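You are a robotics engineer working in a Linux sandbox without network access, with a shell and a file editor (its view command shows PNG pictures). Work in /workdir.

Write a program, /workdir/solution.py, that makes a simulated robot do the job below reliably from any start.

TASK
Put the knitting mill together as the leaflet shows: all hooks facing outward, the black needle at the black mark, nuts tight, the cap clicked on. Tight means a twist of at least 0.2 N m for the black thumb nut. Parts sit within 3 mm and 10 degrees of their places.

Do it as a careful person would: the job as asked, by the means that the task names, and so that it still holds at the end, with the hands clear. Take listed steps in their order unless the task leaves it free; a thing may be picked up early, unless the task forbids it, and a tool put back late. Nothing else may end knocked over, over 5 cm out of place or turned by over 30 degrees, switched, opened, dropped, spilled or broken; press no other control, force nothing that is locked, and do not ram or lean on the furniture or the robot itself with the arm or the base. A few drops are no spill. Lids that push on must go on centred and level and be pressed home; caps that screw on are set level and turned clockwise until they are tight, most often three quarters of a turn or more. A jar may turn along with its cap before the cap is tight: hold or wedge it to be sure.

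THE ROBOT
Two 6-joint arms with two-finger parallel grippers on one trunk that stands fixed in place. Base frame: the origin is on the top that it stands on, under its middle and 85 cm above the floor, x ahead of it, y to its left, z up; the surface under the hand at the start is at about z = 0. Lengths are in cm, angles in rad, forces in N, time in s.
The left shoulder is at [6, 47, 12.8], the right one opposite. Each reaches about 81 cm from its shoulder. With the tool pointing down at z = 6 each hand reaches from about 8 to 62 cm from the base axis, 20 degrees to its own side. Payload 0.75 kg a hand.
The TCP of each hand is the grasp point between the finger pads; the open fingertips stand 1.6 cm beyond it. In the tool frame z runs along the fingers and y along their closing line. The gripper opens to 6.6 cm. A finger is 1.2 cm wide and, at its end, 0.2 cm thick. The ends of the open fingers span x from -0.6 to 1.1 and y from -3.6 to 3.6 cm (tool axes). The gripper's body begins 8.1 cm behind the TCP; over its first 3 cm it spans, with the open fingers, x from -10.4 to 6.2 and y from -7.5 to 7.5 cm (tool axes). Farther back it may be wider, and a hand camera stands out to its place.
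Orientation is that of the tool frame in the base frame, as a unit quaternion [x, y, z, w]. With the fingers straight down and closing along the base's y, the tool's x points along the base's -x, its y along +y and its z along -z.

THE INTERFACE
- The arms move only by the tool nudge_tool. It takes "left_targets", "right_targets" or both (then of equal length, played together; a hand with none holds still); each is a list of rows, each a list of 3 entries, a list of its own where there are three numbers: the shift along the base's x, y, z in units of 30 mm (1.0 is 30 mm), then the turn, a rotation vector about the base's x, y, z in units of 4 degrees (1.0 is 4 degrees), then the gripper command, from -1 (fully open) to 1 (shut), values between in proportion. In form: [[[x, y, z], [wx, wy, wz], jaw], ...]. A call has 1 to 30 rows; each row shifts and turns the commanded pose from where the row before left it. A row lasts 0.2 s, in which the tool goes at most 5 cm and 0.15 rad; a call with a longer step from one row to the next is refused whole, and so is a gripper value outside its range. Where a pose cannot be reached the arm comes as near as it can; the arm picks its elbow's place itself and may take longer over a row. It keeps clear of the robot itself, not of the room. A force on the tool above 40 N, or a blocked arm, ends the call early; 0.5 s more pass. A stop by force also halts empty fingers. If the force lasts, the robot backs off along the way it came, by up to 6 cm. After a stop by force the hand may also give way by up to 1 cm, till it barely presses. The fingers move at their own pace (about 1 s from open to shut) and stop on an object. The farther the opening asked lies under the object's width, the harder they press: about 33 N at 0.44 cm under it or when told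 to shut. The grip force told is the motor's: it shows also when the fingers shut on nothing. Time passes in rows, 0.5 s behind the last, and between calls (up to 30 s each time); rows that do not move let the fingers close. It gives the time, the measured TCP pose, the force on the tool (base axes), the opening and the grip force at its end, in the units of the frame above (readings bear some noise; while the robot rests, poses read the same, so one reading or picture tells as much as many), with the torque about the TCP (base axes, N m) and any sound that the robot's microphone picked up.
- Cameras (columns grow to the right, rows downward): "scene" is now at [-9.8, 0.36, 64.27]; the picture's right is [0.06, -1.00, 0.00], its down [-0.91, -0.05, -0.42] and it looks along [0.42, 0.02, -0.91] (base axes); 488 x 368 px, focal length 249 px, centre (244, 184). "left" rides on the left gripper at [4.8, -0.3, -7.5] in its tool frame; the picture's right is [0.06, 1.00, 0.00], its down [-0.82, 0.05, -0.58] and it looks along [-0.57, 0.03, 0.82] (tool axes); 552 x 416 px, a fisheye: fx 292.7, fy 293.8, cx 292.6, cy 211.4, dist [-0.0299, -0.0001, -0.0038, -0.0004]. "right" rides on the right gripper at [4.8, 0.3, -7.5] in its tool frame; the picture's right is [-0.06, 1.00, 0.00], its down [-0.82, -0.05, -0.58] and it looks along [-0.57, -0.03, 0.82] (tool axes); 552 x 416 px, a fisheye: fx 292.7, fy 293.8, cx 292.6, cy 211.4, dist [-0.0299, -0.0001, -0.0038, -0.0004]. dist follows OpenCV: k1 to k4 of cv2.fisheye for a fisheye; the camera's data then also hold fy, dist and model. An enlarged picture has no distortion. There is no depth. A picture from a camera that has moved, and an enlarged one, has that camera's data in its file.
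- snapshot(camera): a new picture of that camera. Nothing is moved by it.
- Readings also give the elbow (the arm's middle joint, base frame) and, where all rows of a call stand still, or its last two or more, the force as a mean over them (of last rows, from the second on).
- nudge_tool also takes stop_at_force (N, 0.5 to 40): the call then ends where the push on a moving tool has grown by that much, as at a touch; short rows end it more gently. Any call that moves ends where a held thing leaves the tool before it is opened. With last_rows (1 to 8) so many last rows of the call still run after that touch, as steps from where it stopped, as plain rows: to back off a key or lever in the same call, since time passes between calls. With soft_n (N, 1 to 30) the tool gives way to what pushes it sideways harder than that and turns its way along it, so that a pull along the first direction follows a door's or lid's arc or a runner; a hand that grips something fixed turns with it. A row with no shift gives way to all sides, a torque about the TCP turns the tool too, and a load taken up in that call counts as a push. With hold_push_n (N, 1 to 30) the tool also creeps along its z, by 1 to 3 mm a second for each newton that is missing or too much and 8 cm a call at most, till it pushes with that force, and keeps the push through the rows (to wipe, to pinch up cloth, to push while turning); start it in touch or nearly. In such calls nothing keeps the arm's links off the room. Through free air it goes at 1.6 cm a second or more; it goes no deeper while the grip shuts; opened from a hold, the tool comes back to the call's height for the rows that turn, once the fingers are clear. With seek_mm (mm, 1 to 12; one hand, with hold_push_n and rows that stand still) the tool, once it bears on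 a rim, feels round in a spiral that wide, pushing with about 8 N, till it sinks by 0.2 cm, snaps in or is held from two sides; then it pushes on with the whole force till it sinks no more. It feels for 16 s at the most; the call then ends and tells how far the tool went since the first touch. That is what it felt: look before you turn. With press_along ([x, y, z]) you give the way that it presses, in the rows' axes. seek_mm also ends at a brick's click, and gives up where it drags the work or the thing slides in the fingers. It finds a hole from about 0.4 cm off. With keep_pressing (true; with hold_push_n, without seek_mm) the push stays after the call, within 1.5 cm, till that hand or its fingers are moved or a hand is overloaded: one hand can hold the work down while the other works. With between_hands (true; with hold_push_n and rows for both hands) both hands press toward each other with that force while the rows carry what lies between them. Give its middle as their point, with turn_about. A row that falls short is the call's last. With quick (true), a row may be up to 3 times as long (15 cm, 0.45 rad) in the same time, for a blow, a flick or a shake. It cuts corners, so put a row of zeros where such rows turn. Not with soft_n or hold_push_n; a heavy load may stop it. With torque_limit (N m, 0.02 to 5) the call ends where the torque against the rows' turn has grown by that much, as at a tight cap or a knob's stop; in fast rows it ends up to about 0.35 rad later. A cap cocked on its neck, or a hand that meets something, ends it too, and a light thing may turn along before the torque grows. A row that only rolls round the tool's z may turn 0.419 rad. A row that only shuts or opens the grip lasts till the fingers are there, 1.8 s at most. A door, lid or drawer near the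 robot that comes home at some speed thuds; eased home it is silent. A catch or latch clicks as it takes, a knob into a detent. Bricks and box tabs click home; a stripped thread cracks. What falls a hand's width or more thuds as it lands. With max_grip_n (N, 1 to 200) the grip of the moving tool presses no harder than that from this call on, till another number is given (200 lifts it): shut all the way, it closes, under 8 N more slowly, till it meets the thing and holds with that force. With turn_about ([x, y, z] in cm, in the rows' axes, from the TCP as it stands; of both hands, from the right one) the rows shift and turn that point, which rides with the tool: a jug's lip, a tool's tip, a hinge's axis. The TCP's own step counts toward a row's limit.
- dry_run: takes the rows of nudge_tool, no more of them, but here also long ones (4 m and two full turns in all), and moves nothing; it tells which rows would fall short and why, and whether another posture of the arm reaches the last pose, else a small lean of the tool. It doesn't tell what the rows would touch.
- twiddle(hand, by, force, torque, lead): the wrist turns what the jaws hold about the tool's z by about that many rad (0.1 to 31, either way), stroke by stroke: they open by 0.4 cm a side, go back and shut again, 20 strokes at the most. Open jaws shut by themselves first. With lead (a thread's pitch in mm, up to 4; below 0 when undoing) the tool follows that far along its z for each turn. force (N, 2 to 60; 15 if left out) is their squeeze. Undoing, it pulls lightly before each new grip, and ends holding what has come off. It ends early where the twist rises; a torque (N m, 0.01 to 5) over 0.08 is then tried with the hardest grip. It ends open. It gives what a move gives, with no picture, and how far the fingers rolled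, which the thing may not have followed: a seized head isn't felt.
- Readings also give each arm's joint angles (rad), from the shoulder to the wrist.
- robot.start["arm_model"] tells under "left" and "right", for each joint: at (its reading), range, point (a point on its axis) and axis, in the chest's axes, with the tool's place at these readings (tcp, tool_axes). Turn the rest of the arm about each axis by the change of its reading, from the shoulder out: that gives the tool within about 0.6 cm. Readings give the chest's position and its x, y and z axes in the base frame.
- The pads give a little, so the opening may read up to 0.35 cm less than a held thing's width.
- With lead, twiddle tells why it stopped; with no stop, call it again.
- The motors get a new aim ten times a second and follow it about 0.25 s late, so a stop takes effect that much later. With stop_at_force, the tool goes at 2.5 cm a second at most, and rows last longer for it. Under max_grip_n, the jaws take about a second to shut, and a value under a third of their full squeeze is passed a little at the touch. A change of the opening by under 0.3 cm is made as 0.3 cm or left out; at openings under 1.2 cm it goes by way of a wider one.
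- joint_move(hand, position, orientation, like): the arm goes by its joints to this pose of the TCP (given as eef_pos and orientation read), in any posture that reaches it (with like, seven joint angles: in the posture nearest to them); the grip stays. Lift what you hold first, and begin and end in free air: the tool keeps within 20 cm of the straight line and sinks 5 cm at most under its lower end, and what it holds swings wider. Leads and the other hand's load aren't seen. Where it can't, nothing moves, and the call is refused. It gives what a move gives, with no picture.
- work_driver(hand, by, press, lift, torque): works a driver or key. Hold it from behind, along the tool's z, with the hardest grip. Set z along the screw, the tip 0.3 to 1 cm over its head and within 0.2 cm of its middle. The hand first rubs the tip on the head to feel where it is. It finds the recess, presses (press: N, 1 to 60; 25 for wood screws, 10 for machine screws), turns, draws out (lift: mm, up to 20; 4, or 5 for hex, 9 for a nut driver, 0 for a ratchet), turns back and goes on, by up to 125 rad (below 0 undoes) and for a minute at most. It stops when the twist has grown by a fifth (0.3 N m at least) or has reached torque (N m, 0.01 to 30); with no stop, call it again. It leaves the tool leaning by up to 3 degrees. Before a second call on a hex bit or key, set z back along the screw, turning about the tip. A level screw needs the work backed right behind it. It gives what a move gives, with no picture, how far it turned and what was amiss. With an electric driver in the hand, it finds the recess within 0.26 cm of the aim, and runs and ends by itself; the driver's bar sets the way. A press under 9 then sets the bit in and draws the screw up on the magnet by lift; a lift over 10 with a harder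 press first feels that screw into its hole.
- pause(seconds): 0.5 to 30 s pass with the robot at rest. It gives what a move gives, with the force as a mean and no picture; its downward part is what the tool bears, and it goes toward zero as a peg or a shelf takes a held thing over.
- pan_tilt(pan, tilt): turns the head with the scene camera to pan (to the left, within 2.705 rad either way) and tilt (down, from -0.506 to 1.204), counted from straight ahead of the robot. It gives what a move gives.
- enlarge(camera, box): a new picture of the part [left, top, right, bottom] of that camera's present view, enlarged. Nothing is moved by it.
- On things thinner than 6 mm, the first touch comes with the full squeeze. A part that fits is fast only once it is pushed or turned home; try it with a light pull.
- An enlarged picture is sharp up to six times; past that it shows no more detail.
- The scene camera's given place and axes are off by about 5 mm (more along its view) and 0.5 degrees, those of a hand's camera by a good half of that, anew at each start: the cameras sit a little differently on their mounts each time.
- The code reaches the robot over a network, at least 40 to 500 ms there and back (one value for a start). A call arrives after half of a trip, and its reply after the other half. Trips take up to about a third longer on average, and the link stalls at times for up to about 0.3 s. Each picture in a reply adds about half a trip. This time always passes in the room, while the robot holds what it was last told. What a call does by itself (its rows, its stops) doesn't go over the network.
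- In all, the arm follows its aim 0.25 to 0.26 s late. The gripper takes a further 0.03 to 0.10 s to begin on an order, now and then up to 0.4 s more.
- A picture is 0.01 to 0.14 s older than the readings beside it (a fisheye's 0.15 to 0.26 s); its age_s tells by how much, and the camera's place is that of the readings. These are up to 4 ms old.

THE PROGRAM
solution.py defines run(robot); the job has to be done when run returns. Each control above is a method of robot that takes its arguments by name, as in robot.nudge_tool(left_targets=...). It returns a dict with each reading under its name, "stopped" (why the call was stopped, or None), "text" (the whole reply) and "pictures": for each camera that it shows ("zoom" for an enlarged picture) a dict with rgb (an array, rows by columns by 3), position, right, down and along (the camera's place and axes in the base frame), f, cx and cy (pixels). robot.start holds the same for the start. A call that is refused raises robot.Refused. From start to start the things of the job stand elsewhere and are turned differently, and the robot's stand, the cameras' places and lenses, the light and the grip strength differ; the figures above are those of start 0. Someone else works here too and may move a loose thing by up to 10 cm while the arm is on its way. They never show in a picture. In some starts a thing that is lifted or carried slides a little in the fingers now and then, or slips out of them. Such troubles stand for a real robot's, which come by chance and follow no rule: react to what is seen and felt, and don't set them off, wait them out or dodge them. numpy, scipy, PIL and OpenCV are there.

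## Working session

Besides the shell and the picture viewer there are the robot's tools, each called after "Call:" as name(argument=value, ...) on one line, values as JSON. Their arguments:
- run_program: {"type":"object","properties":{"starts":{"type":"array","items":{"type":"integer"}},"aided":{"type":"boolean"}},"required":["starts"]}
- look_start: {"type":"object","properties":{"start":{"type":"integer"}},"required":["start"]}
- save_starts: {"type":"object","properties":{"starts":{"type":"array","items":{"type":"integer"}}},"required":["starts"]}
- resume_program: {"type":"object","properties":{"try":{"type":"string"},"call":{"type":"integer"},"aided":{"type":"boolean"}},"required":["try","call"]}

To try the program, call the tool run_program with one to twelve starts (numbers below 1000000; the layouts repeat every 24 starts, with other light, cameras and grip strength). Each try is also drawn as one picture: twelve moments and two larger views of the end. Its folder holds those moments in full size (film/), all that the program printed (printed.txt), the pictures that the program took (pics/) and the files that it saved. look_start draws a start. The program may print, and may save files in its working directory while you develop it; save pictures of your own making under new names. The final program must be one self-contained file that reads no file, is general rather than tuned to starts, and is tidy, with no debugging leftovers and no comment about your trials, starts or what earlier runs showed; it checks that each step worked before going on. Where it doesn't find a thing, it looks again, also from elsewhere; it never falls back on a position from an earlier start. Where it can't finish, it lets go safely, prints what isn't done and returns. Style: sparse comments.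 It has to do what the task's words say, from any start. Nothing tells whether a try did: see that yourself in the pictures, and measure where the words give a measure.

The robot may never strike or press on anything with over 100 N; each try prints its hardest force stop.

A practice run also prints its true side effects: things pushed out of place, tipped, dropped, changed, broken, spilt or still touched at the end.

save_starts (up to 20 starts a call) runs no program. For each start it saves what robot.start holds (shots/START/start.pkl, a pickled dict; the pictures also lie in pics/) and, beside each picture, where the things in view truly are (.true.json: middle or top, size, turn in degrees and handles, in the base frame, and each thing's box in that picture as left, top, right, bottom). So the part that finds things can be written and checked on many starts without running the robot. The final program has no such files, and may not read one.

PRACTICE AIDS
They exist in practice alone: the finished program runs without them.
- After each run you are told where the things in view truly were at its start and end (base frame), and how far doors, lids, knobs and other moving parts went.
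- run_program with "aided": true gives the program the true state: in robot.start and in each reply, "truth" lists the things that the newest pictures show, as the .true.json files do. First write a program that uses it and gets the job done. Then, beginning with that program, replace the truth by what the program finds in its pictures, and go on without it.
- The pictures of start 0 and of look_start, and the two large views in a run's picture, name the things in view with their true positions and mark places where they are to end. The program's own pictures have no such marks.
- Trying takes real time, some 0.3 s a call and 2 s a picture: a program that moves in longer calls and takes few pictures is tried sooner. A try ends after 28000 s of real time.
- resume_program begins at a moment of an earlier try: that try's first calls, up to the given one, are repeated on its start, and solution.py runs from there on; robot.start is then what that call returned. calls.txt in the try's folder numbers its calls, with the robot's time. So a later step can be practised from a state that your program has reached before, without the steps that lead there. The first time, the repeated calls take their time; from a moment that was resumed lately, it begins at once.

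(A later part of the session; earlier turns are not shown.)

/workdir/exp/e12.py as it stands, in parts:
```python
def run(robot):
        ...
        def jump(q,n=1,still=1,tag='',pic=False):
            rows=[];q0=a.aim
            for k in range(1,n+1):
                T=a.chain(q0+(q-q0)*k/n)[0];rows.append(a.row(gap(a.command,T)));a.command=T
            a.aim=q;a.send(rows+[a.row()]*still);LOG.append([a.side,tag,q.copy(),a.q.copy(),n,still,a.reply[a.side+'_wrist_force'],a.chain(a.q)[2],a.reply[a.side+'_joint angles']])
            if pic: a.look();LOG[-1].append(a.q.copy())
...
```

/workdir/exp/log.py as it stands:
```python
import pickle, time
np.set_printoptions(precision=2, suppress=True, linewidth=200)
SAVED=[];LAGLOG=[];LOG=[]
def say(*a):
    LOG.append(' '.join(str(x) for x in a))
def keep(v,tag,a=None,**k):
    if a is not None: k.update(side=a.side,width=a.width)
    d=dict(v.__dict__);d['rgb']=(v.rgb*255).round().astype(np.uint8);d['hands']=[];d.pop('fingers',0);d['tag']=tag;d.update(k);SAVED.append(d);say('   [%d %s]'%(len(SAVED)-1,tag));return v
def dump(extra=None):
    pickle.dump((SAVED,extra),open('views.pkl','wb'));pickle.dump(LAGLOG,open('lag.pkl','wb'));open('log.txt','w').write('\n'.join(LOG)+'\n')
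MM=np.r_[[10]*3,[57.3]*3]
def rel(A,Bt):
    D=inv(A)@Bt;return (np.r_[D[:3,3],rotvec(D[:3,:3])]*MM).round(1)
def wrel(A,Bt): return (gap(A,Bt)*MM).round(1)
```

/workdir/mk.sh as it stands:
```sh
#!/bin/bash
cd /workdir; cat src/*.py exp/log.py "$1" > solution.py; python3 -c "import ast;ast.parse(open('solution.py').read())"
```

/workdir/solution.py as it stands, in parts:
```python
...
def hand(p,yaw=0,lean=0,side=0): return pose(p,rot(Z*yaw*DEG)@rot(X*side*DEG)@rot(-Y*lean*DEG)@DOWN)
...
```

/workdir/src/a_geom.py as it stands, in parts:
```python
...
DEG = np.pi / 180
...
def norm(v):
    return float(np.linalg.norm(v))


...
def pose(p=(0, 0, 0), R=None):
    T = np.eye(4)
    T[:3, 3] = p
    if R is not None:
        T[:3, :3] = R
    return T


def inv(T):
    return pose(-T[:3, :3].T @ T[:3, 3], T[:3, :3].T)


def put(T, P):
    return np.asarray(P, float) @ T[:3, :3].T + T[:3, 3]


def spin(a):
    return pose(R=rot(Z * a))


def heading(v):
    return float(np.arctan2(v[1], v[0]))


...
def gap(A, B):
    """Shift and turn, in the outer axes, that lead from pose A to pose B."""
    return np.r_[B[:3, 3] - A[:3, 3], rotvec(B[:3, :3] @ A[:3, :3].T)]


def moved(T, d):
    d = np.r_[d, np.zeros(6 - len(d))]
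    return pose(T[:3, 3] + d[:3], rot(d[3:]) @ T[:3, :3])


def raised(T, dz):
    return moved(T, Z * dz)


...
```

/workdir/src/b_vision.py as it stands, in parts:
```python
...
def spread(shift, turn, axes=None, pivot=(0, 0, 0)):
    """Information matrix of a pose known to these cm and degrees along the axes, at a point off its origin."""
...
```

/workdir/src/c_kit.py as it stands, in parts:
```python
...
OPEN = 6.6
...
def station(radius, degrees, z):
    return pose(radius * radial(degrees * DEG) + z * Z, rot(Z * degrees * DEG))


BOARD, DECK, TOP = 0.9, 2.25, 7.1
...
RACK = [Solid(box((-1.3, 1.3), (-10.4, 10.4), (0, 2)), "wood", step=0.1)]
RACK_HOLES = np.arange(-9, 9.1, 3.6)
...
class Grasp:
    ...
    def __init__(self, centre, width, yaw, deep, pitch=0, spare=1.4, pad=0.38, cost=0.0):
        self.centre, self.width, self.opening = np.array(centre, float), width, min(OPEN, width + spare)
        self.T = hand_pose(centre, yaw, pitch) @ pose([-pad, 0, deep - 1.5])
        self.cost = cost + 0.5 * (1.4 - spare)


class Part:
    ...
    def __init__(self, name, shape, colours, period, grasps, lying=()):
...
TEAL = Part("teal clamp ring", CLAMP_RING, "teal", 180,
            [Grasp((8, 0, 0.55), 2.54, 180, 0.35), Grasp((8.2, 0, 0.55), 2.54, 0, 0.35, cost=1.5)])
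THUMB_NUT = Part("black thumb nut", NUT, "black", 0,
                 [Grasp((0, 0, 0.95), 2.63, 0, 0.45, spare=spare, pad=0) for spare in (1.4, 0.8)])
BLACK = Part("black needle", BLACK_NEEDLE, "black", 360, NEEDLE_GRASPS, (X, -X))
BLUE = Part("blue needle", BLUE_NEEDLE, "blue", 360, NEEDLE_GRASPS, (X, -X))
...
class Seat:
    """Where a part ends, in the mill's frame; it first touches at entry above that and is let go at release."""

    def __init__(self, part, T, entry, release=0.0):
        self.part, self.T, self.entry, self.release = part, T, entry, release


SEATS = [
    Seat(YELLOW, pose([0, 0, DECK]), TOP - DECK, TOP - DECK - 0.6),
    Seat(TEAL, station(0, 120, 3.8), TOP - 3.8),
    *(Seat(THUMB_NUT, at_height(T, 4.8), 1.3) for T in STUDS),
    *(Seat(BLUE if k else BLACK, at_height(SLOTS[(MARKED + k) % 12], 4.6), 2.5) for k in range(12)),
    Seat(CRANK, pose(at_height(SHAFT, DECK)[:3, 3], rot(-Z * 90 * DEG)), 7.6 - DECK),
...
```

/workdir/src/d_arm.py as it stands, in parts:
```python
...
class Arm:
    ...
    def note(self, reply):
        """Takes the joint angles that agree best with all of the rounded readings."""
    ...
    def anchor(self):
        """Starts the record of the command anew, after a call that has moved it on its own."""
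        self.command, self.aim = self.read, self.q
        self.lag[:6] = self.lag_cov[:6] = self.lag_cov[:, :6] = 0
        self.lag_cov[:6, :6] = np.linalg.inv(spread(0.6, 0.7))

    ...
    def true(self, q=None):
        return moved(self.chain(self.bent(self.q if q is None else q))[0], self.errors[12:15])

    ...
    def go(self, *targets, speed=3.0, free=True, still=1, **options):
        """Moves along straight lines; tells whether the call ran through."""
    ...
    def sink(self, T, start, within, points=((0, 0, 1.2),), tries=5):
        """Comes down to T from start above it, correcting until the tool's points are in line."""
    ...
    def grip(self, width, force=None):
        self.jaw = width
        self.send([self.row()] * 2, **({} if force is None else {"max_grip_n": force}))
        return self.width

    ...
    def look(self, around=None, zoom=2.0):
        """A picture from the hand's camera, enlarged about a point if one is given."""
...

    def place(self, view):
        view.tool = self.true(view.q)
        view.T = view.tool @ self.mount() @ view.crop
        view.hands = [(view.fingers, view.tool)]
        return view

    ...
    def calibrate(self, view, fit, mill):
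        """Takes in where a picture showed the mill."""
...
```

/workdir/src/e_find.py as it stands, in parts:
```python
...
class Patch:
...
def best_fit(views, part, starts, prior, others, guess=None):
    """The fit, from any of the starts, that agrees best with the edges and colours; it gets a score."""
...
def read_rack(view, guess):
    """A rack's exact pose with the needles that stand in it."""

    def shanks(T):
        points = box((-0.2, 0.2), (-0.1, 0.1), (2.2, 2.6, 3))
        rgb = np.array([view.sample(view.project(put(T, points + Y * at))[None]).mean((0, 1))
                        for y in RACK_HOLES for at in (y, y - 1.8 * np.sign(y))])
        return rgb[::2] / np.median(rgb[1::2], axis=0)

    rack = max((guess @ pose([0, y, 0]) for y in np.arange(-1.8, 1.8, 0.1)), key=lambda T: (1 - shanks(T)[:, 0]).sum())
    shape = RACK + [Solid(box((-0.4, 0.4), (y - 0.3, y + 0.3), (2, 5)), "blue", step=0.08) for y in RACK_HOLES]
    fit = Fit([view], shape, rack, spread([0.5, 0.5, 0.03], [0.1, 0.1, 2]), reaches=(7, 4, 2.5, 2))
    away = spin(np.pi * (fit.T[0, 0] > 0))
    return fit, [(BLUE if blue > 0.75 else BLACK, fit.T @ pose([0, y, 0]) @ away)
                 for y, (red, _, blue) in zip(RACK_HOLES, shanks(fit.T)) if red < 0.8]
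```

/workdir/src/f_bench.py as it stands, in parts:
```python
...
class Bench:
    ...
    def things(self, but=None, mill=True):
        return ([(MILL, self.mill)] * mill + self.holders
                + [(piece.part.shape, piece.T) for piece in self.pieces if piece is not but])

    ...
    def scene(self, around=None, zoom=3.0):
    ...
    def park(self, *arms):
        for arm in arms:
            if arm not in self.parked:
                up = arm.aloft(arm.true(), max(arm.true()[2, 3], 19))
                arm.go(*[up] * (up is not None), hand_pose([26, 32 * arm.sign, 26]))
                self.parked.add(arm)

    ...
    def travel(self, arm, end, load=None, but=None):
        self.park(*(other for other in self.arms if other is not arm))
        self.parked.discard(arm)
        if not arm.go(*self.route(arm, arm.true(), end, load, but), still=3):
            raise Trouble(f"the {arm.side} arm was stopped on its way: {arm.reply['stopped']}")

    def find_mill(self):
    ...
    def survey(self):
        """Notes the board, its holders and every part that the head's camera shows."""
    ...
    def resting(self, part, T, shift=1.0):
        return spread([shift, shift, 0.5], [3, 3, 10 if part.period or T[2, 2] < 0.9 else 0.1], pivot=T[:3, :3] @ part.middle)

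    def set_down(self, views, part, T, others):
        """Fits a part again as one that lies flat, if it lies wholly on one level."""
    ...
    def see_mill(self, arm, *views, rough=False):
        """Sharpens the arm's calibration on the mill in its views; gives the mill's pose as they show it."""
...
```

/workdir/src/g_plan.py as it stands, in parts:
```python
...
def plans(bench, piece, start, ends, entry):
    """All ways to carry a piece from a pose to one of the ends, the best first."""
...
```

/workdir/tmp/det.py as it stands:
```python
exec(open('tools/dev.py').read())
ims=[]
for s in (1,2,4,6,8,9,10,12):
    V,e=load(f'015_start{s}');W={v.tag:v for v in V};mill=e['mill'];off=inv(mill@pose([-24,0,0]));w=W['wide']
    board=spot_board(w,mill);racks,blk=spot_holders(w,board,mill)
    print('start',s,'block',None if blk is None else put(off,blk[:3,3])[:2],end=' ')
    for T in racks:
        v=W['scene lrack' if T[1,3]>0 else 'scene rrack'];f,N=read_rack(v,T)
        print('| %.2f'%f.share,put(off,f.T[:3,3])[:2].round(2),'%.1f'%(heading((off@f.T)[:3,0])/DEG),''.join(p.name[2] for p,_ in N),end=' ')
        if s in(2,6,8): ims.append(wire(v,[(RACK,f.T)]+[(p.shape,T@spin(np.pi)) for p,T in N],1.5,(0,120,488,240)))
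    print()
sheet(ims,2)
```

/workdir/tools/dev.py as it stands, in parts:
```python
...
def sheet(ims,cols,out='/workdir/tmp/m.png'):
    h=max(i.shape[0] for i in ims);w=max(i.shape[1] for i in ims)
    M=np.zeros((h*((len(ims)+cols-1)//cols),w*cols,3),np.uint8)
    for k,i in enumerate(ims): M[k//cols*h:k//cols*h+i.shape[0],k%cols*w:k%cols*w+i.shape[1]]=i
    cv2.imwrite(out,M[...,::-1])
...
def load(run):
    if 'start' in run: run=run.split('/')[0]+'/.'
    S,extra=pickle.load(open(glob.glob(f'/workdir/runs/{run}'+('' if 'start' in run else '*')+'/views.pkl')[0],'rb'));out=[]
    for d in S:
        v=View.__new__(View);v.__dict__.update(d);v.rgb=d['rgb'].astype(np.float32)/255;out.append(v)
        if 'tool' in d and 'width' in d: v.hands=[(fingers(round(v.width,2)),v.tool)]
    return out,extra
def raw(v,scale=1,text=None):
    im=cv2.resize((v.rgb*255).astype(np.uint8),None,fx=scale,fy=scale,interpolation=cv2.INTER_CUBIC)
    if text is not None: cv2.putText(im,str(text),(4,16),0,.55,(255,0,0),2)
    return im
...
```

```bash
cd /workdir && python3 - <<'E'
s=open('src/e_find.py').read()
s=s.replace('''        return rgb[::2] / np.median(rgb[1::2], axis=0)

    rack = max((guess @ pose([0, y, 0]) for y in np.arange(-1.8, 1.8, 0.1)), key=lambda T: (1 - shanks(T)[:, 0]).sum())
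''','''        red, _, blue = (rgb[::2] / np.median(rgb[1::2], axis=0)).T
        return np.maximum(blue - red, 1 - red), blue

    rack = max((guess @ pose([0, y, 0]) for y in np.arange(-1.8, 1.8, 0.1)), key=lambda T: shanks(T)[0].sum())
''')
s=s.replace('for y, (red, _, blue) in zip(RACK_HOLES, shanks(fit.T)) if red < 0.8]','for y, contrast, blue in zip(RACK_HOLES, *shanks(fit.T)) if contrast > 0.3]')
open('src/e_find.py','w').write(s)
E
python3 tmp/det.py
cat > src/h_work.py <<'E'
# ---------------------------------------------------------------- the work

class Lost(Trouble):
    pass


class Fitter(Bench):

    def close_look(self, arm, part, T):
        middle = put(T, part.middle)
        zoom = 165 / part.radius / arm.lens_scale(middle)
        return keep(arm.look(middle if zoom > 1.3 else None, min(max(zoom, 3 * (part in (BLUE, BLACK))), 4)), part.name, arm)

    def inspect(self, arm, piece, T):
        """Where the hand's camera shows a piece that should lie at T."""
        part, others = piece.part, self.things(piece)
        view = self.close_look(arm, part, T)
        if piece.holder is RACK:
            prior = spread([0.12, 0.12, 0.05], [0.7, 0.7, 2], pivot=6 * Z)
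            fit = best_fit([view], part, [T, T @ spin(np.pi)], prior, others)
        else:
            fit = self.set_down([view], part, best_fit([view], part, [T], self.resting(part, T, 0.5), others).T, others)
        say("  inspect %.2f %.2f" % (fit.score, fit.share), wrel(T, fit.T))  #D
        return fit

    def take(self, piece, plan):
        """Grips and lifts the piece; gives its pose in the hand."""
        arm, grasp = plan.arm, plan.grasp
        arm.jaw = grasp.opening
        self.travel(arm, raised(plan.start @ grasp.T, HOVER))
        fit = self.inspect(arm, piece, plan.start)
        if fit.score < 0.45:
            raise Lost(f"the {piece.part.name} is not where it was")
        piece.T = fit.T
        tool = piece.T @ grasp.T
        arm.sink(raised(tool, 0.6), 0.9, 0.12, tries=3)
        arm.go(tool, speed=0.5, free=False, still=2)
        say("  at grasp", wrel(tool, arm.true()))  #D
        width = arm.grip(0, 200)
        say("  width", width, wrel(tool, arm.true()))  #D
        if not grasp.width - 0.4 < width < grasp.width + 0.3:
            raise Lost(f"the {piece.part.name} was missed")
        centre = pose(grasp.centre)
        nominal = inv(grasp.T) @ centre
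        held = moved(nominal, gap(nominal, inv(arm.true()) @ piece.T @ centre) * [1, 0, 1, 0, 1, 0]) @ inv(centre)
        arm.go(raised(tool, 2.6), speed=0.6, free=False)
        piece.holder = arm
        return held

    def aim(self, arm, piece, grasp, held, end):
        """Looks at the mill and at what the hand holds; gives both poses anew."""
        part = piece.part
        wide = keep(arm.look(), "wide", arm)
        close = self.close_look(arm, part, arm.true() @ held)
        piece.T = arm.true() @ held
        mill = self.see_mill(arm, wide, close)
        T = arm.true() @ held
        prior = spread([0.12, 0.05, 0.12], [2, 3, 2], arm.true(), T[:3, :3] @ grasp.centre)
        fit = best_fit([close], part, [T], prior, self.things(piece))
        say("  in hand %.2f %.2f" % (fit.score, fit.share), rel(T, fit.T), "width", arm.width)  #D
        piece.T = fit.T
        return inv(arm.true()) @ fit.T, end if mill is None else mill @ inv(self.mill) @ end

    def lower(self, arm, held, end, heights):
        """Goes down by stages until something bears the piece; gives its height over the end."""
        for height in heights:
            arm.go(raised(end, height) @ inv(held), speed=0.5, free=False, still=2)
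            above = (arm.true() @ held)[2, 3] - end[2, 3]
            say("   lower %.2f" % height, wrel(end, arm.true() @ held), arm.reply[arm.side + "_wrist_force"], sounds(arm))  #D
            if above - height > 0.45:
                break
        return above

    def insert(self, piece, plan, held, seat):
        arm, entry = plan.arm, seat.entry
        self.travel(arm, raised(plan.end, entry + 1.6) @ inv(held), put(held, piece.part.corners), piece)
        for start, height in ((0.5, 0.6), (0.1, 0.25)):
            held, end = self.aim(arm, piece, plan.grasp, held, plan.end)
            arm.sink(raised(end, entry + height) @ inv(held), start, 0.06, put(held, seat.points))
        heights = [entry - 0.2, *np.arange(entry - 0.6, seat.release, -1.2), seat.release, seat.release - 0.3]
        return held, end, self.lower(arm, held, end, heights)

    def let_go(self, arm, grasp):
        tool = arm.true()
        arm.grip(min(OPEN, grasp.width + 0.75))
        arm.go(raised(tool, HOVER), speed=1.0, free=False, still=2)

    def check(self, arm, piece, end, entry):
        view = self.close_look(arm, piece.part, end)
        starts = [raised(end, z) for z in np.arange(0, entry + 0.3, 0.5)]
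        fit = best_fit([view], piece.part, starts, spread([0.08, 0.08, 1], [2, 2, 3]), self.things(piece))
        say("  check %.2f %.2f" % (fit.score, fit.share), wrel(end, fit.T))  #D
        piece.T = fit.T
        return fit


E
python3 - <<'E'
s=open('/workdir/src/d_arm.py').read()
s=s.replace('''    def place(self, view):''','''    def lens_scale(self, P):
        return self.robot.start["pictures"][self.side]["f"] / norm(P - (self.true() @ self.lens)[:3, 3])

    def place(self, view):''')
open('/workdir/src/d_arm.py','w').write(s)
s=open('/workdir/src/c_kit.py').read()
s=s.replace('''    def __init__(self, part, T, entry, release=0.0):
        self.part, self.T, self.entry, self.release = part, T, entry, release
''','''    def __init__(self, part, T, entry, release=0.0, points=((0, 0, 0),)):
        self.part, self.T, self.entry, self.release, self.points = part, T, entry, release, points
''')
s=s.replace("Seat(TEAL, station(0, 120, 3.8), TOP - 3.8),","Seat(TEAL, station(0, 120, 3.8), TOP - 3.8, points=(-7 * X, 7 * X)),")
open('/workdir/src/c_kit.py','w').write(s)
E
cat >> exp/log.py <<'E'
def sounds(a): return [l for l in a.reply['text'].split('\n') if 'ound' in l or 'lick' in l or 'stop' in l]
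def brief(r): return ' / '.join(l for l in r['text'].split('\n') if not any(l.startswith(k) for k in ('left_','right_','chest','head pan','left joints','right joints')))
def guarded(body):
    def run(robot):
        B=Fitter(robot)
        try: body(B,robot)
        except Exception:
            import traceback;say(traceback.format_exc());print(traceback.format_exc()[-600:])
        finally: dump(dict(mill=B.mill))
    return run
E
cat > exp/e16.py <<'E'
def body(B,robot):
    B.find_mill();B.survey()
    for a in B.arms: B.calibrate(a)
    for seat in SEATS[:4]:
        end=B.mill@seat.T
        piece=min((p for p in B.pieces if p.part is seat.part and p.seat is None),key=lambda p:norm(p.middle-end[:3,3]))
        t0=time.time();P=plans(B,piece,piece.T,[(end,0)],seat.entry);plan=P[0];arm=plan.arm
        say('==',seat.part.name,len(P),'%.1fs'%(time.time()-t0),arm.side,'cost %.2f'%plan.cost,'t',arm.reply['t'],'yaws',[round(heading(-(T@plan.grasp.T)[:3,0])/DEG) for T in (plan.start,plan.end)])
        held=B.take(piece,plan)
        held,end,above=B.insert(piece,plan,held,seat)
        keep(arm.look(),'down',arm)
        if seat.part is THUMB_NUT:
            for i in range(3):
                r=robot.twiddle(hand=arm.side,by=12,force=15,torque=.3,lead=1.0);arm.note(r);arm.anchor();say(brief(r),wrel(end,arm.true()@held),r[arm.side+'_torque'],arm.width)
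                arm.jaw=arm.width
                keep(B.close_look(arm,piece.part,end),'tw',arm)
                if 'rose' in r['text'] or 'twist' in r['text']: break
        B.let_go(arm,plan.grasp);piece.seat=seat;piece.holder=None
        B.check(arm,piece,end,seat.entry)
    B.park(*B.arms);B.scene();B.scene(B.mill[:3,3]+4*Z,4)
run=guarded(body)
E
./mk.sh exp/e16.py
```

```text
start 1 block [30.245 15.809] | 0.43 [11.3  23.17] -0.1 uuauuu | 0.15 [ 11.08 -22.97] 0.5 uuuuuu 
start 2 block [30.373 15.771] | 0.31 [11.31 23.19] -0.0 uuauuu | 0.38 [ 11.34 -23.23] 0.1 uuuuuu | 0.05 [30.83 23.57] -91.9 uu 
start 4 block [30.39  15.812] | 0.47 [11.28 23.19] 0.0 uuauuu | 0.56 [ 11.35 -23.24] 0.0 uuuuuu 
start 6 block [30.332 15.854] | 0.38 [11.29 23.16] 0.0 uuauuu | 0.49 [ 11.31 -23.31] -0.1 uuuuuu 
start 8 block [30.394 15.934] | 0.35 [11.32 23.17] -0.1 uuauuu | 0.38 [ 11.3  -23.22] -0.0 uuuuuu 
start 9 block [30.515 15.692] | 0.37 [11.31 23.19] 0.0 uuauuu | 0.43 [ 11.32 -23.26] 0.0 uuuuuu 
start 10 block [30.281 15.834] | 0.52 [11.3  23.24] -0.0 uuauuu | 0.43 [ 11.26 -23.25] -0.0 uuuuuu 
start 12 block [30.315 15.712] | 0.35 [11.31 23.17] -0.1 uuauuu | 0.39 [ 11.33 -23.24] -0.0 uuuuuu 
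```

Call:
run_program(starts=[0])

```text
start 0: the program ran to its end; ended at 688 s after 186 calls; force stops 0; side effects: none; picture: runs/016_start0/film.png
truly, at the start (base frame, cm): yellow gear ring middle [32.4, 31.1, 1.4], turned -71.0 degrees; teal clamp ring middle [24.8, -24.0, 1.4], turned -50.0 degrees; black hook needle middle [11.0, 21.4, 4.5], turned -180.0 degrees; blue hook needle middle [11.0, 17.8, 4.5], turned -180.0 degrees; blue hook needle middle [11.0, 14.2, 4.5], turned -180.0 degrees; blue hook needle middle [11.0, -14.2, 4.5], turned -180.0 degrees; blue hook needle middle [11.0, -17.8, 4.5], turned -180.0 degrees; blue hook needle middle [11.0, -21.4, 4.5], turned -180.0 degrees; blue hook needle middle [11.0, -25.0, 4.5], turned -180.0 degrees; blue hook needle middle [11.0, -28.6, 4.5], turned -180.0 degrees; blue hook needle middle [11.0, -32.2, 4.5], turned -180.0 degrees; blue hook needle middle [11.0, 32.2, 4.5], turned -180.0 degrees; blue hook needle middle [11.0, 28.6, 4.5], turned -180.0 degrees; blue hook needle middle [11.0, 25.0, 4.5], turned -180.0 degrees; white crank wheel middle [10.9, -2.8, 4.2], turned -90.0 degrees; green yarn guide middle [19.4, 24.0, 1.5], turned -78.0 degrees
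truly, at the end (base frame, cm): yellow gear ring middle [23.6, -0.1, 3.0], turned -69.0 degrees; teal clamp ring middle [23.8, 0.0, 4.4], turned -59.0 degrees; black hook needle middle [11.1, 21.4, 4.5], turned -180.0 degrees; blue hook needle middle [11.1, 17.8, 4.5], turned -180.0 degrees; blue hook needle middle [11.1, 14.2, 4.5], turned -180.0 degrees; blue hook needle middle [11.1, -14.2, 4.5], turned -180.0 degrees; blue hook needle middle [11.1, -17.8, 4.5], turned -180.0 degrees; blue hook needle middle [11.1, -21.4, 4.5], turned -180.0 degrees; blue hook needle middle [11.1, -25.0, 4.5], turned -180.0 degrees; blue hook needle middle [11.1, -28.6, 4.5], turned -180.0 degrees; blue hook needle middle [11.1, -32.2, 4.5], turned -180.0 degrees; blue hook needle middle [11.1, 32.2, 4.5], turned -180.0 degrees; blue hook needle middle [11.1, 28.6, 4.5], turned -180.0 degrees; blue hook needle middle [11.1, 25.0, 4.5], turned -180.0 degrees; white crank wheel middle [10.9, -2.8, 4.2], turned -90.0 degrees; green yarn guide middle [19.4, 24.0, 1.5], turned -79.0 degrees
```

```bash
cd /workdir && grep -v "needle \[" runs/016_start0/log.txt | cut -c1-260 | grep -v '^   \[' | sed -n '1,200p'
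```

```text
  spot yellow gear ring 0.84 [32.23 31.7   1.59]
  spot teal clamp ring 0.94 [ 24.69 -23.38   1.11]
  spot white crank wheel 0.77 [10.84 -2.    3.59]
  spot red cap 0.94 [10.91 -8.62  1.46]
  spot green yarn guide 0.91 [19.33 24.74  1.33]
  spot black thumb nut 0.76 [11.06 10.01  1.41]
  spot black thumb nut 0.71 [10.99  4.78  1.53]
yellow gear ring [323.5 309.8   8.2  -3.6   3.9   0.2]
teal clamp ring [ 249.1 -240.4    8.5   -0.3   -0.1  130.1]
white crank wheel [109.5 -27.6   8.5   1.1  -0.3 -88.9]
red cap [111.4 -94.    8.9  -0.3  -0.5   0.3]
green yarn guide [237.7 236.6  15.1 -62.4 -78.4  76.7]
black thumb nut [112.4  92.1   5.   -0.1   0.    0.2]
black thumb nut [112.4  39.9   5.   -0.1   0.1   0.2]
   mill 0.65 n 457 [-13.6  -2.3  -0.3  -0.1   3.6  -0.4]
   mill 0.62 n 468 [ 0.3 -0.8 -0.4  0.1  0.3  0.1]
   mill 0.62 n 428 [ 1.   0.1  1.1  0.1 -0.4  0.1]
   mill 0.59 n 480 [ 0.4  0.5 -0.2 -0.2 -0.2 -0.1]
   mill 0.52 n 379 [ 0.3  0.3 -1.1 -0.1  0.   0.1]
   mill 0.66 n 234 [ 0.5  1.   1.2 -0.2  0.2 -0. ]
   mill 0.69 n 293 [-0.4  0.6 -0.1 -0.   0.   0. ]
   mill 0.67 n 485 [ 1.2 -0.8  2.3  1.2 -0.2  0.6]
   mill 0.63 n 454 [-0.7 -0.7 -0.9 -0.1  0.4  0.1]
   mill 0.66 n 453 [-0.3 -0.3  0.4 -0.1 -0.1 -0. ]
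   mill 0.58 n 479 [-0.1  0.2 -0.   0.  -0.2 -0. ]
   mill 0.55 n 407 [-0.8 -0.2 -0.2  0.  -0.1 -0.1]
   mill 0.62 n 209 [ 0.3 -0.4  3.5  0.  -0.2  0.1]
   mill 0.65 n 258 [ 0.4 -0.6  0.3 -0.1 -0.2  0.1]
== yellow gear ring 6 0.9s left cost 1.76 t 65.0 yaws [-10, -10]
  inspect 0.79 0.46 [ 3.9  1.7  1.5  0.6  0.2 -0. ]
    sink 0.9 [[0.4, 0.0, 9.0]] [ 0.1  0.2 -0.2]
    sink 0.0 [[0.2, -0.6, 0.3]] [-0.   0.1 -0.1]
  at grasp [ 0.6 -0.3 -0.5  0.   0.2 -0. ]
  width 0.89 [ 0.5 -0.1 -1.7 -0.  -0.  -0.2]
   mill 0.47 n 433 [ 1.  -0.4  0.2 -0.1 -0.3  0.1]
  in hand 0.77 0.52 [ 1.7 -5.9 -0.6 -0.9  0.3  3.8] width 0.89
    sink 0.5 [[0.7, -1.8, 5.9]] [ 0.3 -0.2 -0.3]
    sink 0.0 [[0.9, -1.4, 3.9]] [ 0.3 -0.4  0.2]
    sink 0.0 [[0.5, -0.9, 0.1]] [ 0.1 -0.1 -0.1]
    sink 0.0 [[0.6, -0.3, -0.3]] [-0.  -0.2  0.2]
    sink 0.0 [[-0.3, -0.6, -0.3]] [0.2 0.2 0.1]
    sink 0.0 [[0.1, 0.2, -1.2]] [0.  0.1 0.1]
   mill 0.54 n 475 [ 0.7 -0.4  0.2 -0.1 -0.3  0.1]
  in hand 0.76 0.51 [ 0.1 -0.  -0.2  0.1 -0.2  0. ] width 0.89
    sink 0.1 [[0.4, 1.0, -1.1]] [-0.3  0.   0.1]
    sink 0.0 [[-0.8, 0.3, -1.3]] [-0.3  0.   0.1]
    sink 0.0 [[-0.2, -0.7, -1.6]] [ 0.1 -0.1  0.2]
    sink 0.0 [[-0.1, -0.6, -1.7]] [ 0.3  0.1 -0.1]
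    sink 0.0 [[0.4, 0.5, -2.3]] [-0.   0.2 -0.1]
    sink 0.0 [[0.2, 0.5, -2.4]] [-0.   0.2 -0.1]
   lower 4.65 [ 0.6 -0.2 48.  -0.1 -0.   0.1] [0.6, -1.5, 4.2] []
   lower 4.25 [ 0.6 -0.6 44.2 -0.1 -0.1  0.1] [1.3, -1.6, 4.4] []
   lower 3.95 [ 0.8  0.1 41.1 -0.  -0.1  0. ] [2.7, -2.4, 7.2] []
  check 0.72 0.46 [-0.8  0.9  1.3  4.4  0.8  0. ]
== teal clamp ring 4 0.1s right cost 0.58 t 110.0 yaws [130, 120]
  inspect 0.90 0.66 [-1.6  0.7  0.4 -0.   0.5  0. ]
    sink 0.9 [[0.4, 1.5, 9.9]] [ 0.4 -1.1  0.5]
    sink 0.0 [[0.1, 1.1, -0.1]] [ 0.1 -0.1  0.1]
  at grasp [-0.1  1.1  0.3  0.2 -0.1 -0.1]
  width 2.61 [-0.2  1.  -0.2  0.2 -0.1 -0.1]
   mill 0.64 n 435 [ 0.2 -0.6  0.7  0.  -0.1  0. ]
  in hand 0.78 0.52 [ 0.3 -0.  -0.5 -0.   0.2  0.1] width 2.61
    sink 0.5 [[-1.1, 0.9, 4.2], [-1.1, 0.9, 3.7]] [ 0.1 -0.2  0. ]
    sink 0.0 [[0.2, 1.8, 0.6], [0.2, 1.8, 0.5]] [ 0.2 -0.  -0. ]
    sink 0.0 [[0.8, 1.5, 0.4], [0.9, 1.5, 0.6]] [ 0.2  0.1 -0. ]
    sink 0.0 [[0.9, 1.4, 0.5], [1.0, 1.4, 0.6]] [ 0.2  0.1 -0. ]
    sink 0.0 [[1.2, 1.0, 0.4], [1.3, 1.0, 0.5]] [ 0.2  0.1 -0. ]
    sink 0.0 [[0.6, -0.2, -1.3], [0.6, -0.2, -0.8]] [-0.   0.2 -0. ]
   mill 0.67 n 470 [ 0.3 -0.3  0.7  0.  -0.1  0. ]
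  in hand 0.76 0.50 [-0.1 -0.1 -0.3  0.  -0.1  0. ] width 2.61
    sink 0.1 [[0.1, -0.4, 1.0], [0.1, -0.4, 1.0]] [-0.  0. -0.]
    sink 0.0 [[-0.7, 0.3, -0.5], [-0.5, 0.4, -1.1]] [ 0.  -0.3 -0.1]
    sink 0.0 [[-1.9, -1.9, -1.2], [-1.8, -1.9, -1.1]] [-0.6  0.  -0.1]
    sink 0.0 [[0.5, 1.0, -1.6], [0.2, 0.8, -2.2]] [ 0.2 -0.2  0.1]
    sink 0.0 [[-0.9, -1.9, -2.9], [-1.2, -2.1, -2.3]] [-0.6  0.2  0.1]
    sink 0.0 [[0.7, 0.4, -2.3], [0.6, 0.3, -2.2]] [0.1 0.  0. ]
   lower 3.10 [ 0.9  0.8 31.6  0.1 -0.4 -0.1] [1.1, 2.9, 4.1] []
   lower 2.70 [ 1.   0.5 29.1  0.2 -0.3  0. ] [1.1, 2.3, 5.3] []
   lower 1.50 [ 0.7  0.4 16.8  0.2 -0.2  0.2] [0.8, 2.3, 4.5] []
   lower 0.30 [ 0.6  0.3  5.6  0.3 -0.2  0.1] [1.8, 2.8, 5.1] []
   lower 0.00 [ 0.4  0.2  2.   0.3 -0.1  0.1] [1.8, 2.4, 4.1] []
   lower -0.30 [ 0.7  0.7 -0.4  0.3 -0.2  0.1] [2.6, 3.7, 9.8] []
  check 0.77 0.42 [-0.2  0.6 -0.  -0.5  0.6  0.2]
== black thumb nut 12 1.0s left cost 0.07 t 159.5 yaws [-80, -60]
  inspect 0.64 0.23 [-0.5  0.3  1.5  0.7 -0.1 -0. ]
    sink 0.9 [[0.8, 0.4, 9.5]] [-0.1  0.2 -0.2]
    sink 0.0 [[0.5, -0.1, -0.3]] [-0.  -0.1  0.1]
  at grasp [ 0.4  0.9 -1.8  0.1 -0.   0.2]
  width 2.53 [ 0.2  1.  -2.   0.1 -0.   0.1]
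   mill 0.67 n 247 [-0.1  1.   0.4 -0.   0.3  0.1]
  in hand 0.63 0.31 [ 0.7  0.8  0.7 -0.1  1.1 -1.5] width 2.53
    sink 0.5 [[0.6, -0.3, 3.2]] [-0.2  0.1 -0.1]
    sink 0.0 [[-0.0, 0.6, -0.6]] [-0.1  0.1 -0.1]
   mill 0.68 n 224 [-0.1  0.5  0.2 -0.   0.1  0.1]
  in hand 0.62 0.31 [ 0.   0.  -0.1 -0.   0.3 -0.5] width 2.53
    sink 0.1 [[0.4, -0.3, 2.1]] [-0.1  0.1 -0.1]
    sink 0.0 [[-0.1, 0.4, -0.4]] [-0.   0.  -0.1]
   lower 1.10 [-0.2 -0.3 11.4 -0.3 -0.  -0.3] [0.9, -1.8, 5.4] []
   lower 0.70 [-0.  -0.7 11.3 -0.4 -0.1 -0.3] [0.7, -2.1, 13.9] []
   lower 0.00 [ 1.2 -1.2  5.4 -0.7 -0.3  0. ] [4.0, -6.3, 16.8] []
t: 287.8 / stopped: the force on the tool changed by as much as was asked; the commanded pose is now the measured one / fingers rolled: 2.793 / strokes: 2 [  -1.2   -3.9   11.4    2.3   -0.5 -101.5] [-0.22, -0.13, 0.03] 6.57
t: 367.8 / fingers rolled: 5.48 / strokes: 4 [  -1.8   -3.8    5.3    4.2    0.1 -154.3] [-0.31, -0.04, 0.05] 6.53
t: 407.0 / fingers rolled: 1.518 / strokes: 4 / stopped: the arm has no room for the strokes [  -4.2   -3.3    4.6    4.     0.5 -164.6] [0.26, 0.07, 0.07] 2.64
  check 0.57 0.31 [-3.6 -1.4  4.7  0.5 -2.8 -1.5]
== black thumb nut 6 1.3s right cost 0.55 t 218.3 yaws [80, 60]
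  inspect 0.66 0.29 [-2.1  0.7  2.  -0.7  0.1 -0. ]
    sink 0.9 [[-0.7, -2.5, 6.7]] [-0.1  0.6  0.1]
    sink 0.0 [[-0.6, 1.0, 1.5]] [-0.1 -0.2  0.1]
  at grasp [-0.4  0.4  0.3  0.2  0.1 -0.1]
  width 2.55 [-0.4  0.3  0.   0.2  0.1 -0.1]
   mill 0.71 n 213 [-3.7 -0.7 -0.8 -0.5 -0.1  0.5]
  in hand 0.61 0.26 [-0.5  0.   0.7  0.2  0.9  2.2] width 2.55
    sink 0.5 [[-0.3, 0.1, 1.7]] [ 0.  -0.   0.1]
    sink 0.0 [[-0.2, -0.2, 1.7]] [ 0.1 -0.1  0. ]
   mill 0.70 n 192 [-3.5 -0.3 -0.5 -0.4 -0.1  0.5]
  in hand 0.61 0.25 [-0.  -0.1  0.1 -0.5 -0.3 -0.2] width 2.55
    sink 0.1 [[1.1, -0.6, 3.2]] [ 0.3 -0.2  0.1]
    sink 0.0 [[1.2, -0.0, 3.0]] [ 0.2 -0.3 -0.1]
    sink 0.0 [[0.8, 0.3, 0.1]] [ 0.1 -0.2 -0.2]
    sink 0.0 [[-1.5, -0.9, -0.7]] [-0.3  0.3 -0.1]
    sink 0.0 [[-1.2, -1.1, -2.8]] [-0.2  0.5 -0.1]
    sink 0.0 [[0.0, 1.4, -2.8]] [-0.2 -0.2  0.3]
   lower 1.10 [ 1.3  0.5 11.6  0.2 -0.4  0. ] [6.7, 11.4, -0.2] []
   lower 0.70 [ 0.7  0.9  8.7  0.3 -0.3  0. ] [0.8, 1.3, 5.2] []
   lower 0.00 [ 0.7  0.8  5.3  0.5 -0.4  0. ] [2.7, 4.6, 18.0] []
t: 527.6 / stopped: the force on the tool changed by as much as was asked; the commanded pose is now the measured one / fingers rolled: 2.897 / strokes: 3 [  -0.7    0.3   -0.8   -1.6    0.1 -175. ] [0.21, -0.23, 0.09] 6.55
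t: 603.5 / fingers rolled: 0.017 / strokes: 2 [   2.9    0.5   -4.    -3.1   -0.  -176.1] [0.2, -0.17, -0.02] 6.55
t: 674.8 / stopped: the force on the tool changed by as much as was asked; the commanded pose is now the measured one / fingers rolled: 0.559 / strokes: 3 [   1.6    0.5   -5.1   -4.1    0.1 -171.9] [0.32, -0.07, -0.01] 6.6
  check 0.53 0.28 [ 1.9  0.9  6.2 -0.3 -1.4 -0.1]
```

View /workdir/runs/016_start0/film.png

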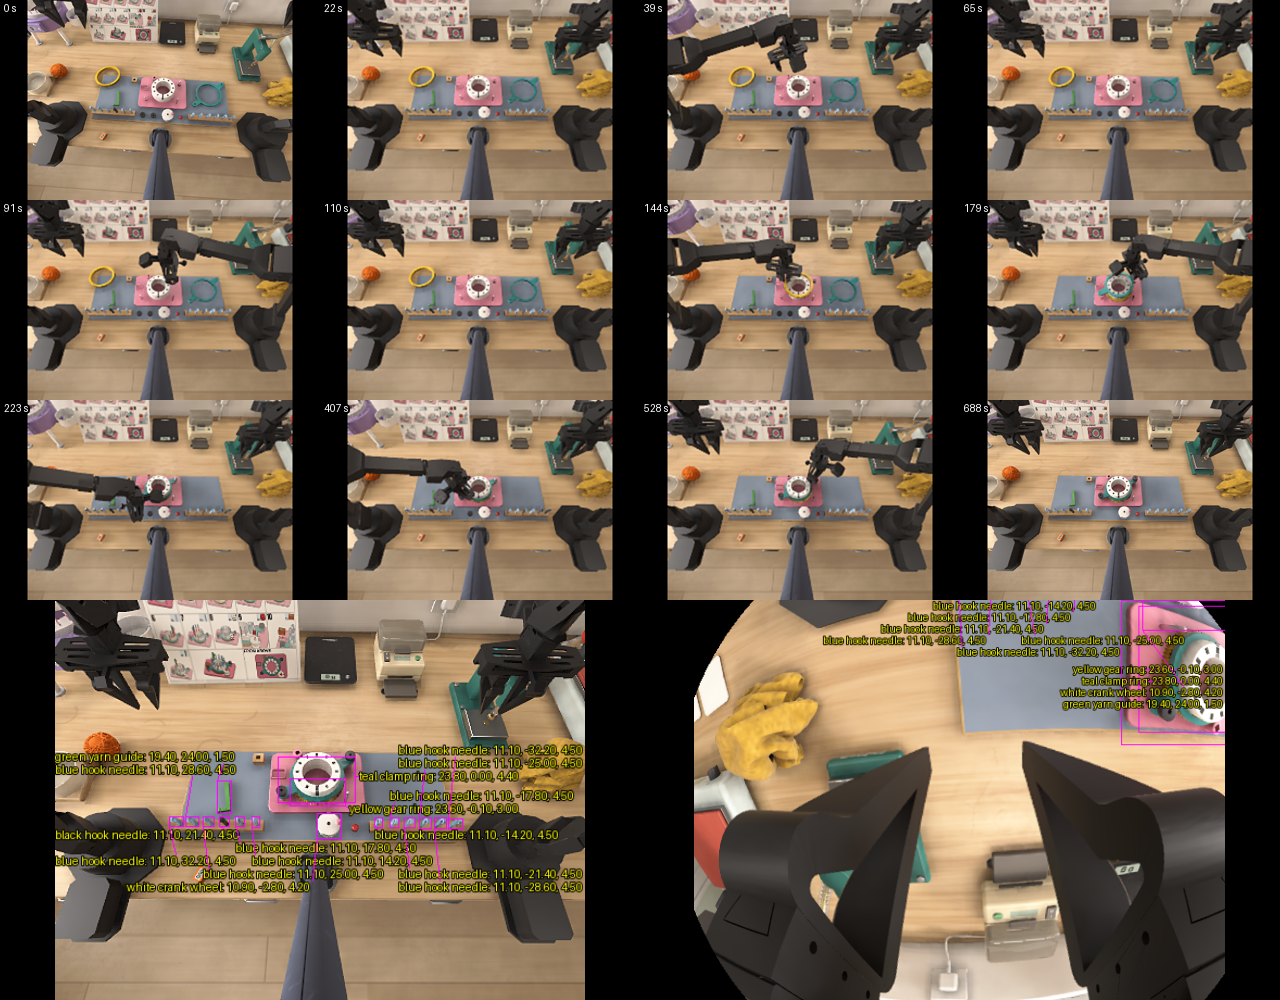

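```bash
cd /workdir && cat > tmp/v.py <<'E'
exec(open('tools/dev.py').read())
V,e=load('016_start0');print([(i,v.tag) for i,v in enumerate(V)][24:])
sel=[i for i,v in enumerate(V) if v.tag in('black thumb nut',)]
ims=[cv2.resize(raw(V[i],1,i),(368,277),interpolation=cv2.INTER_AREA) for i in sel]+[cv2.resize(raw(V[-1]),(368,277))]
sheet(ims,5)
E
python3 tmp/v.py; grep -n twiddle runs/016_start0/calls.txt | cut -c1-300
```

```text
[(24, 'black thumb nut'), (25, 'wide'), (26, 'black thumb nut'), (27, 'wide'), (28, 'black thumb nut'), (29, 'down'), (30, 'black thumb nut'), (31, 'tw'), (32, 'black thumb nut'), (33, 'tw'), (34, 'black thumb nut'), (35, 'tw'), (36, 'black thumb nut'), (37, 'black thumb nut'), (38, 'wide'), (39, 'black thumb nut'), (40, 'wide'), (41, 'black thumb nut'), (42, 'down'), (43, 'black thumb nut'), (44, 'tw'), (45, 'black thumb nut'), (46, 'tw'), (47, 'black thumb nut'), (48, 'tw'), (49, 'black thumb nut'), (50, 'scene'), (51, 'scene')]
139:139 287.8 s twiddle
141:141 367.8 s twiddle
143:143 407.0 s twiddle
174:174 527.6 s twiddle
176:176 603.5 s twiddle
178:178 674.8 s twiddle
```

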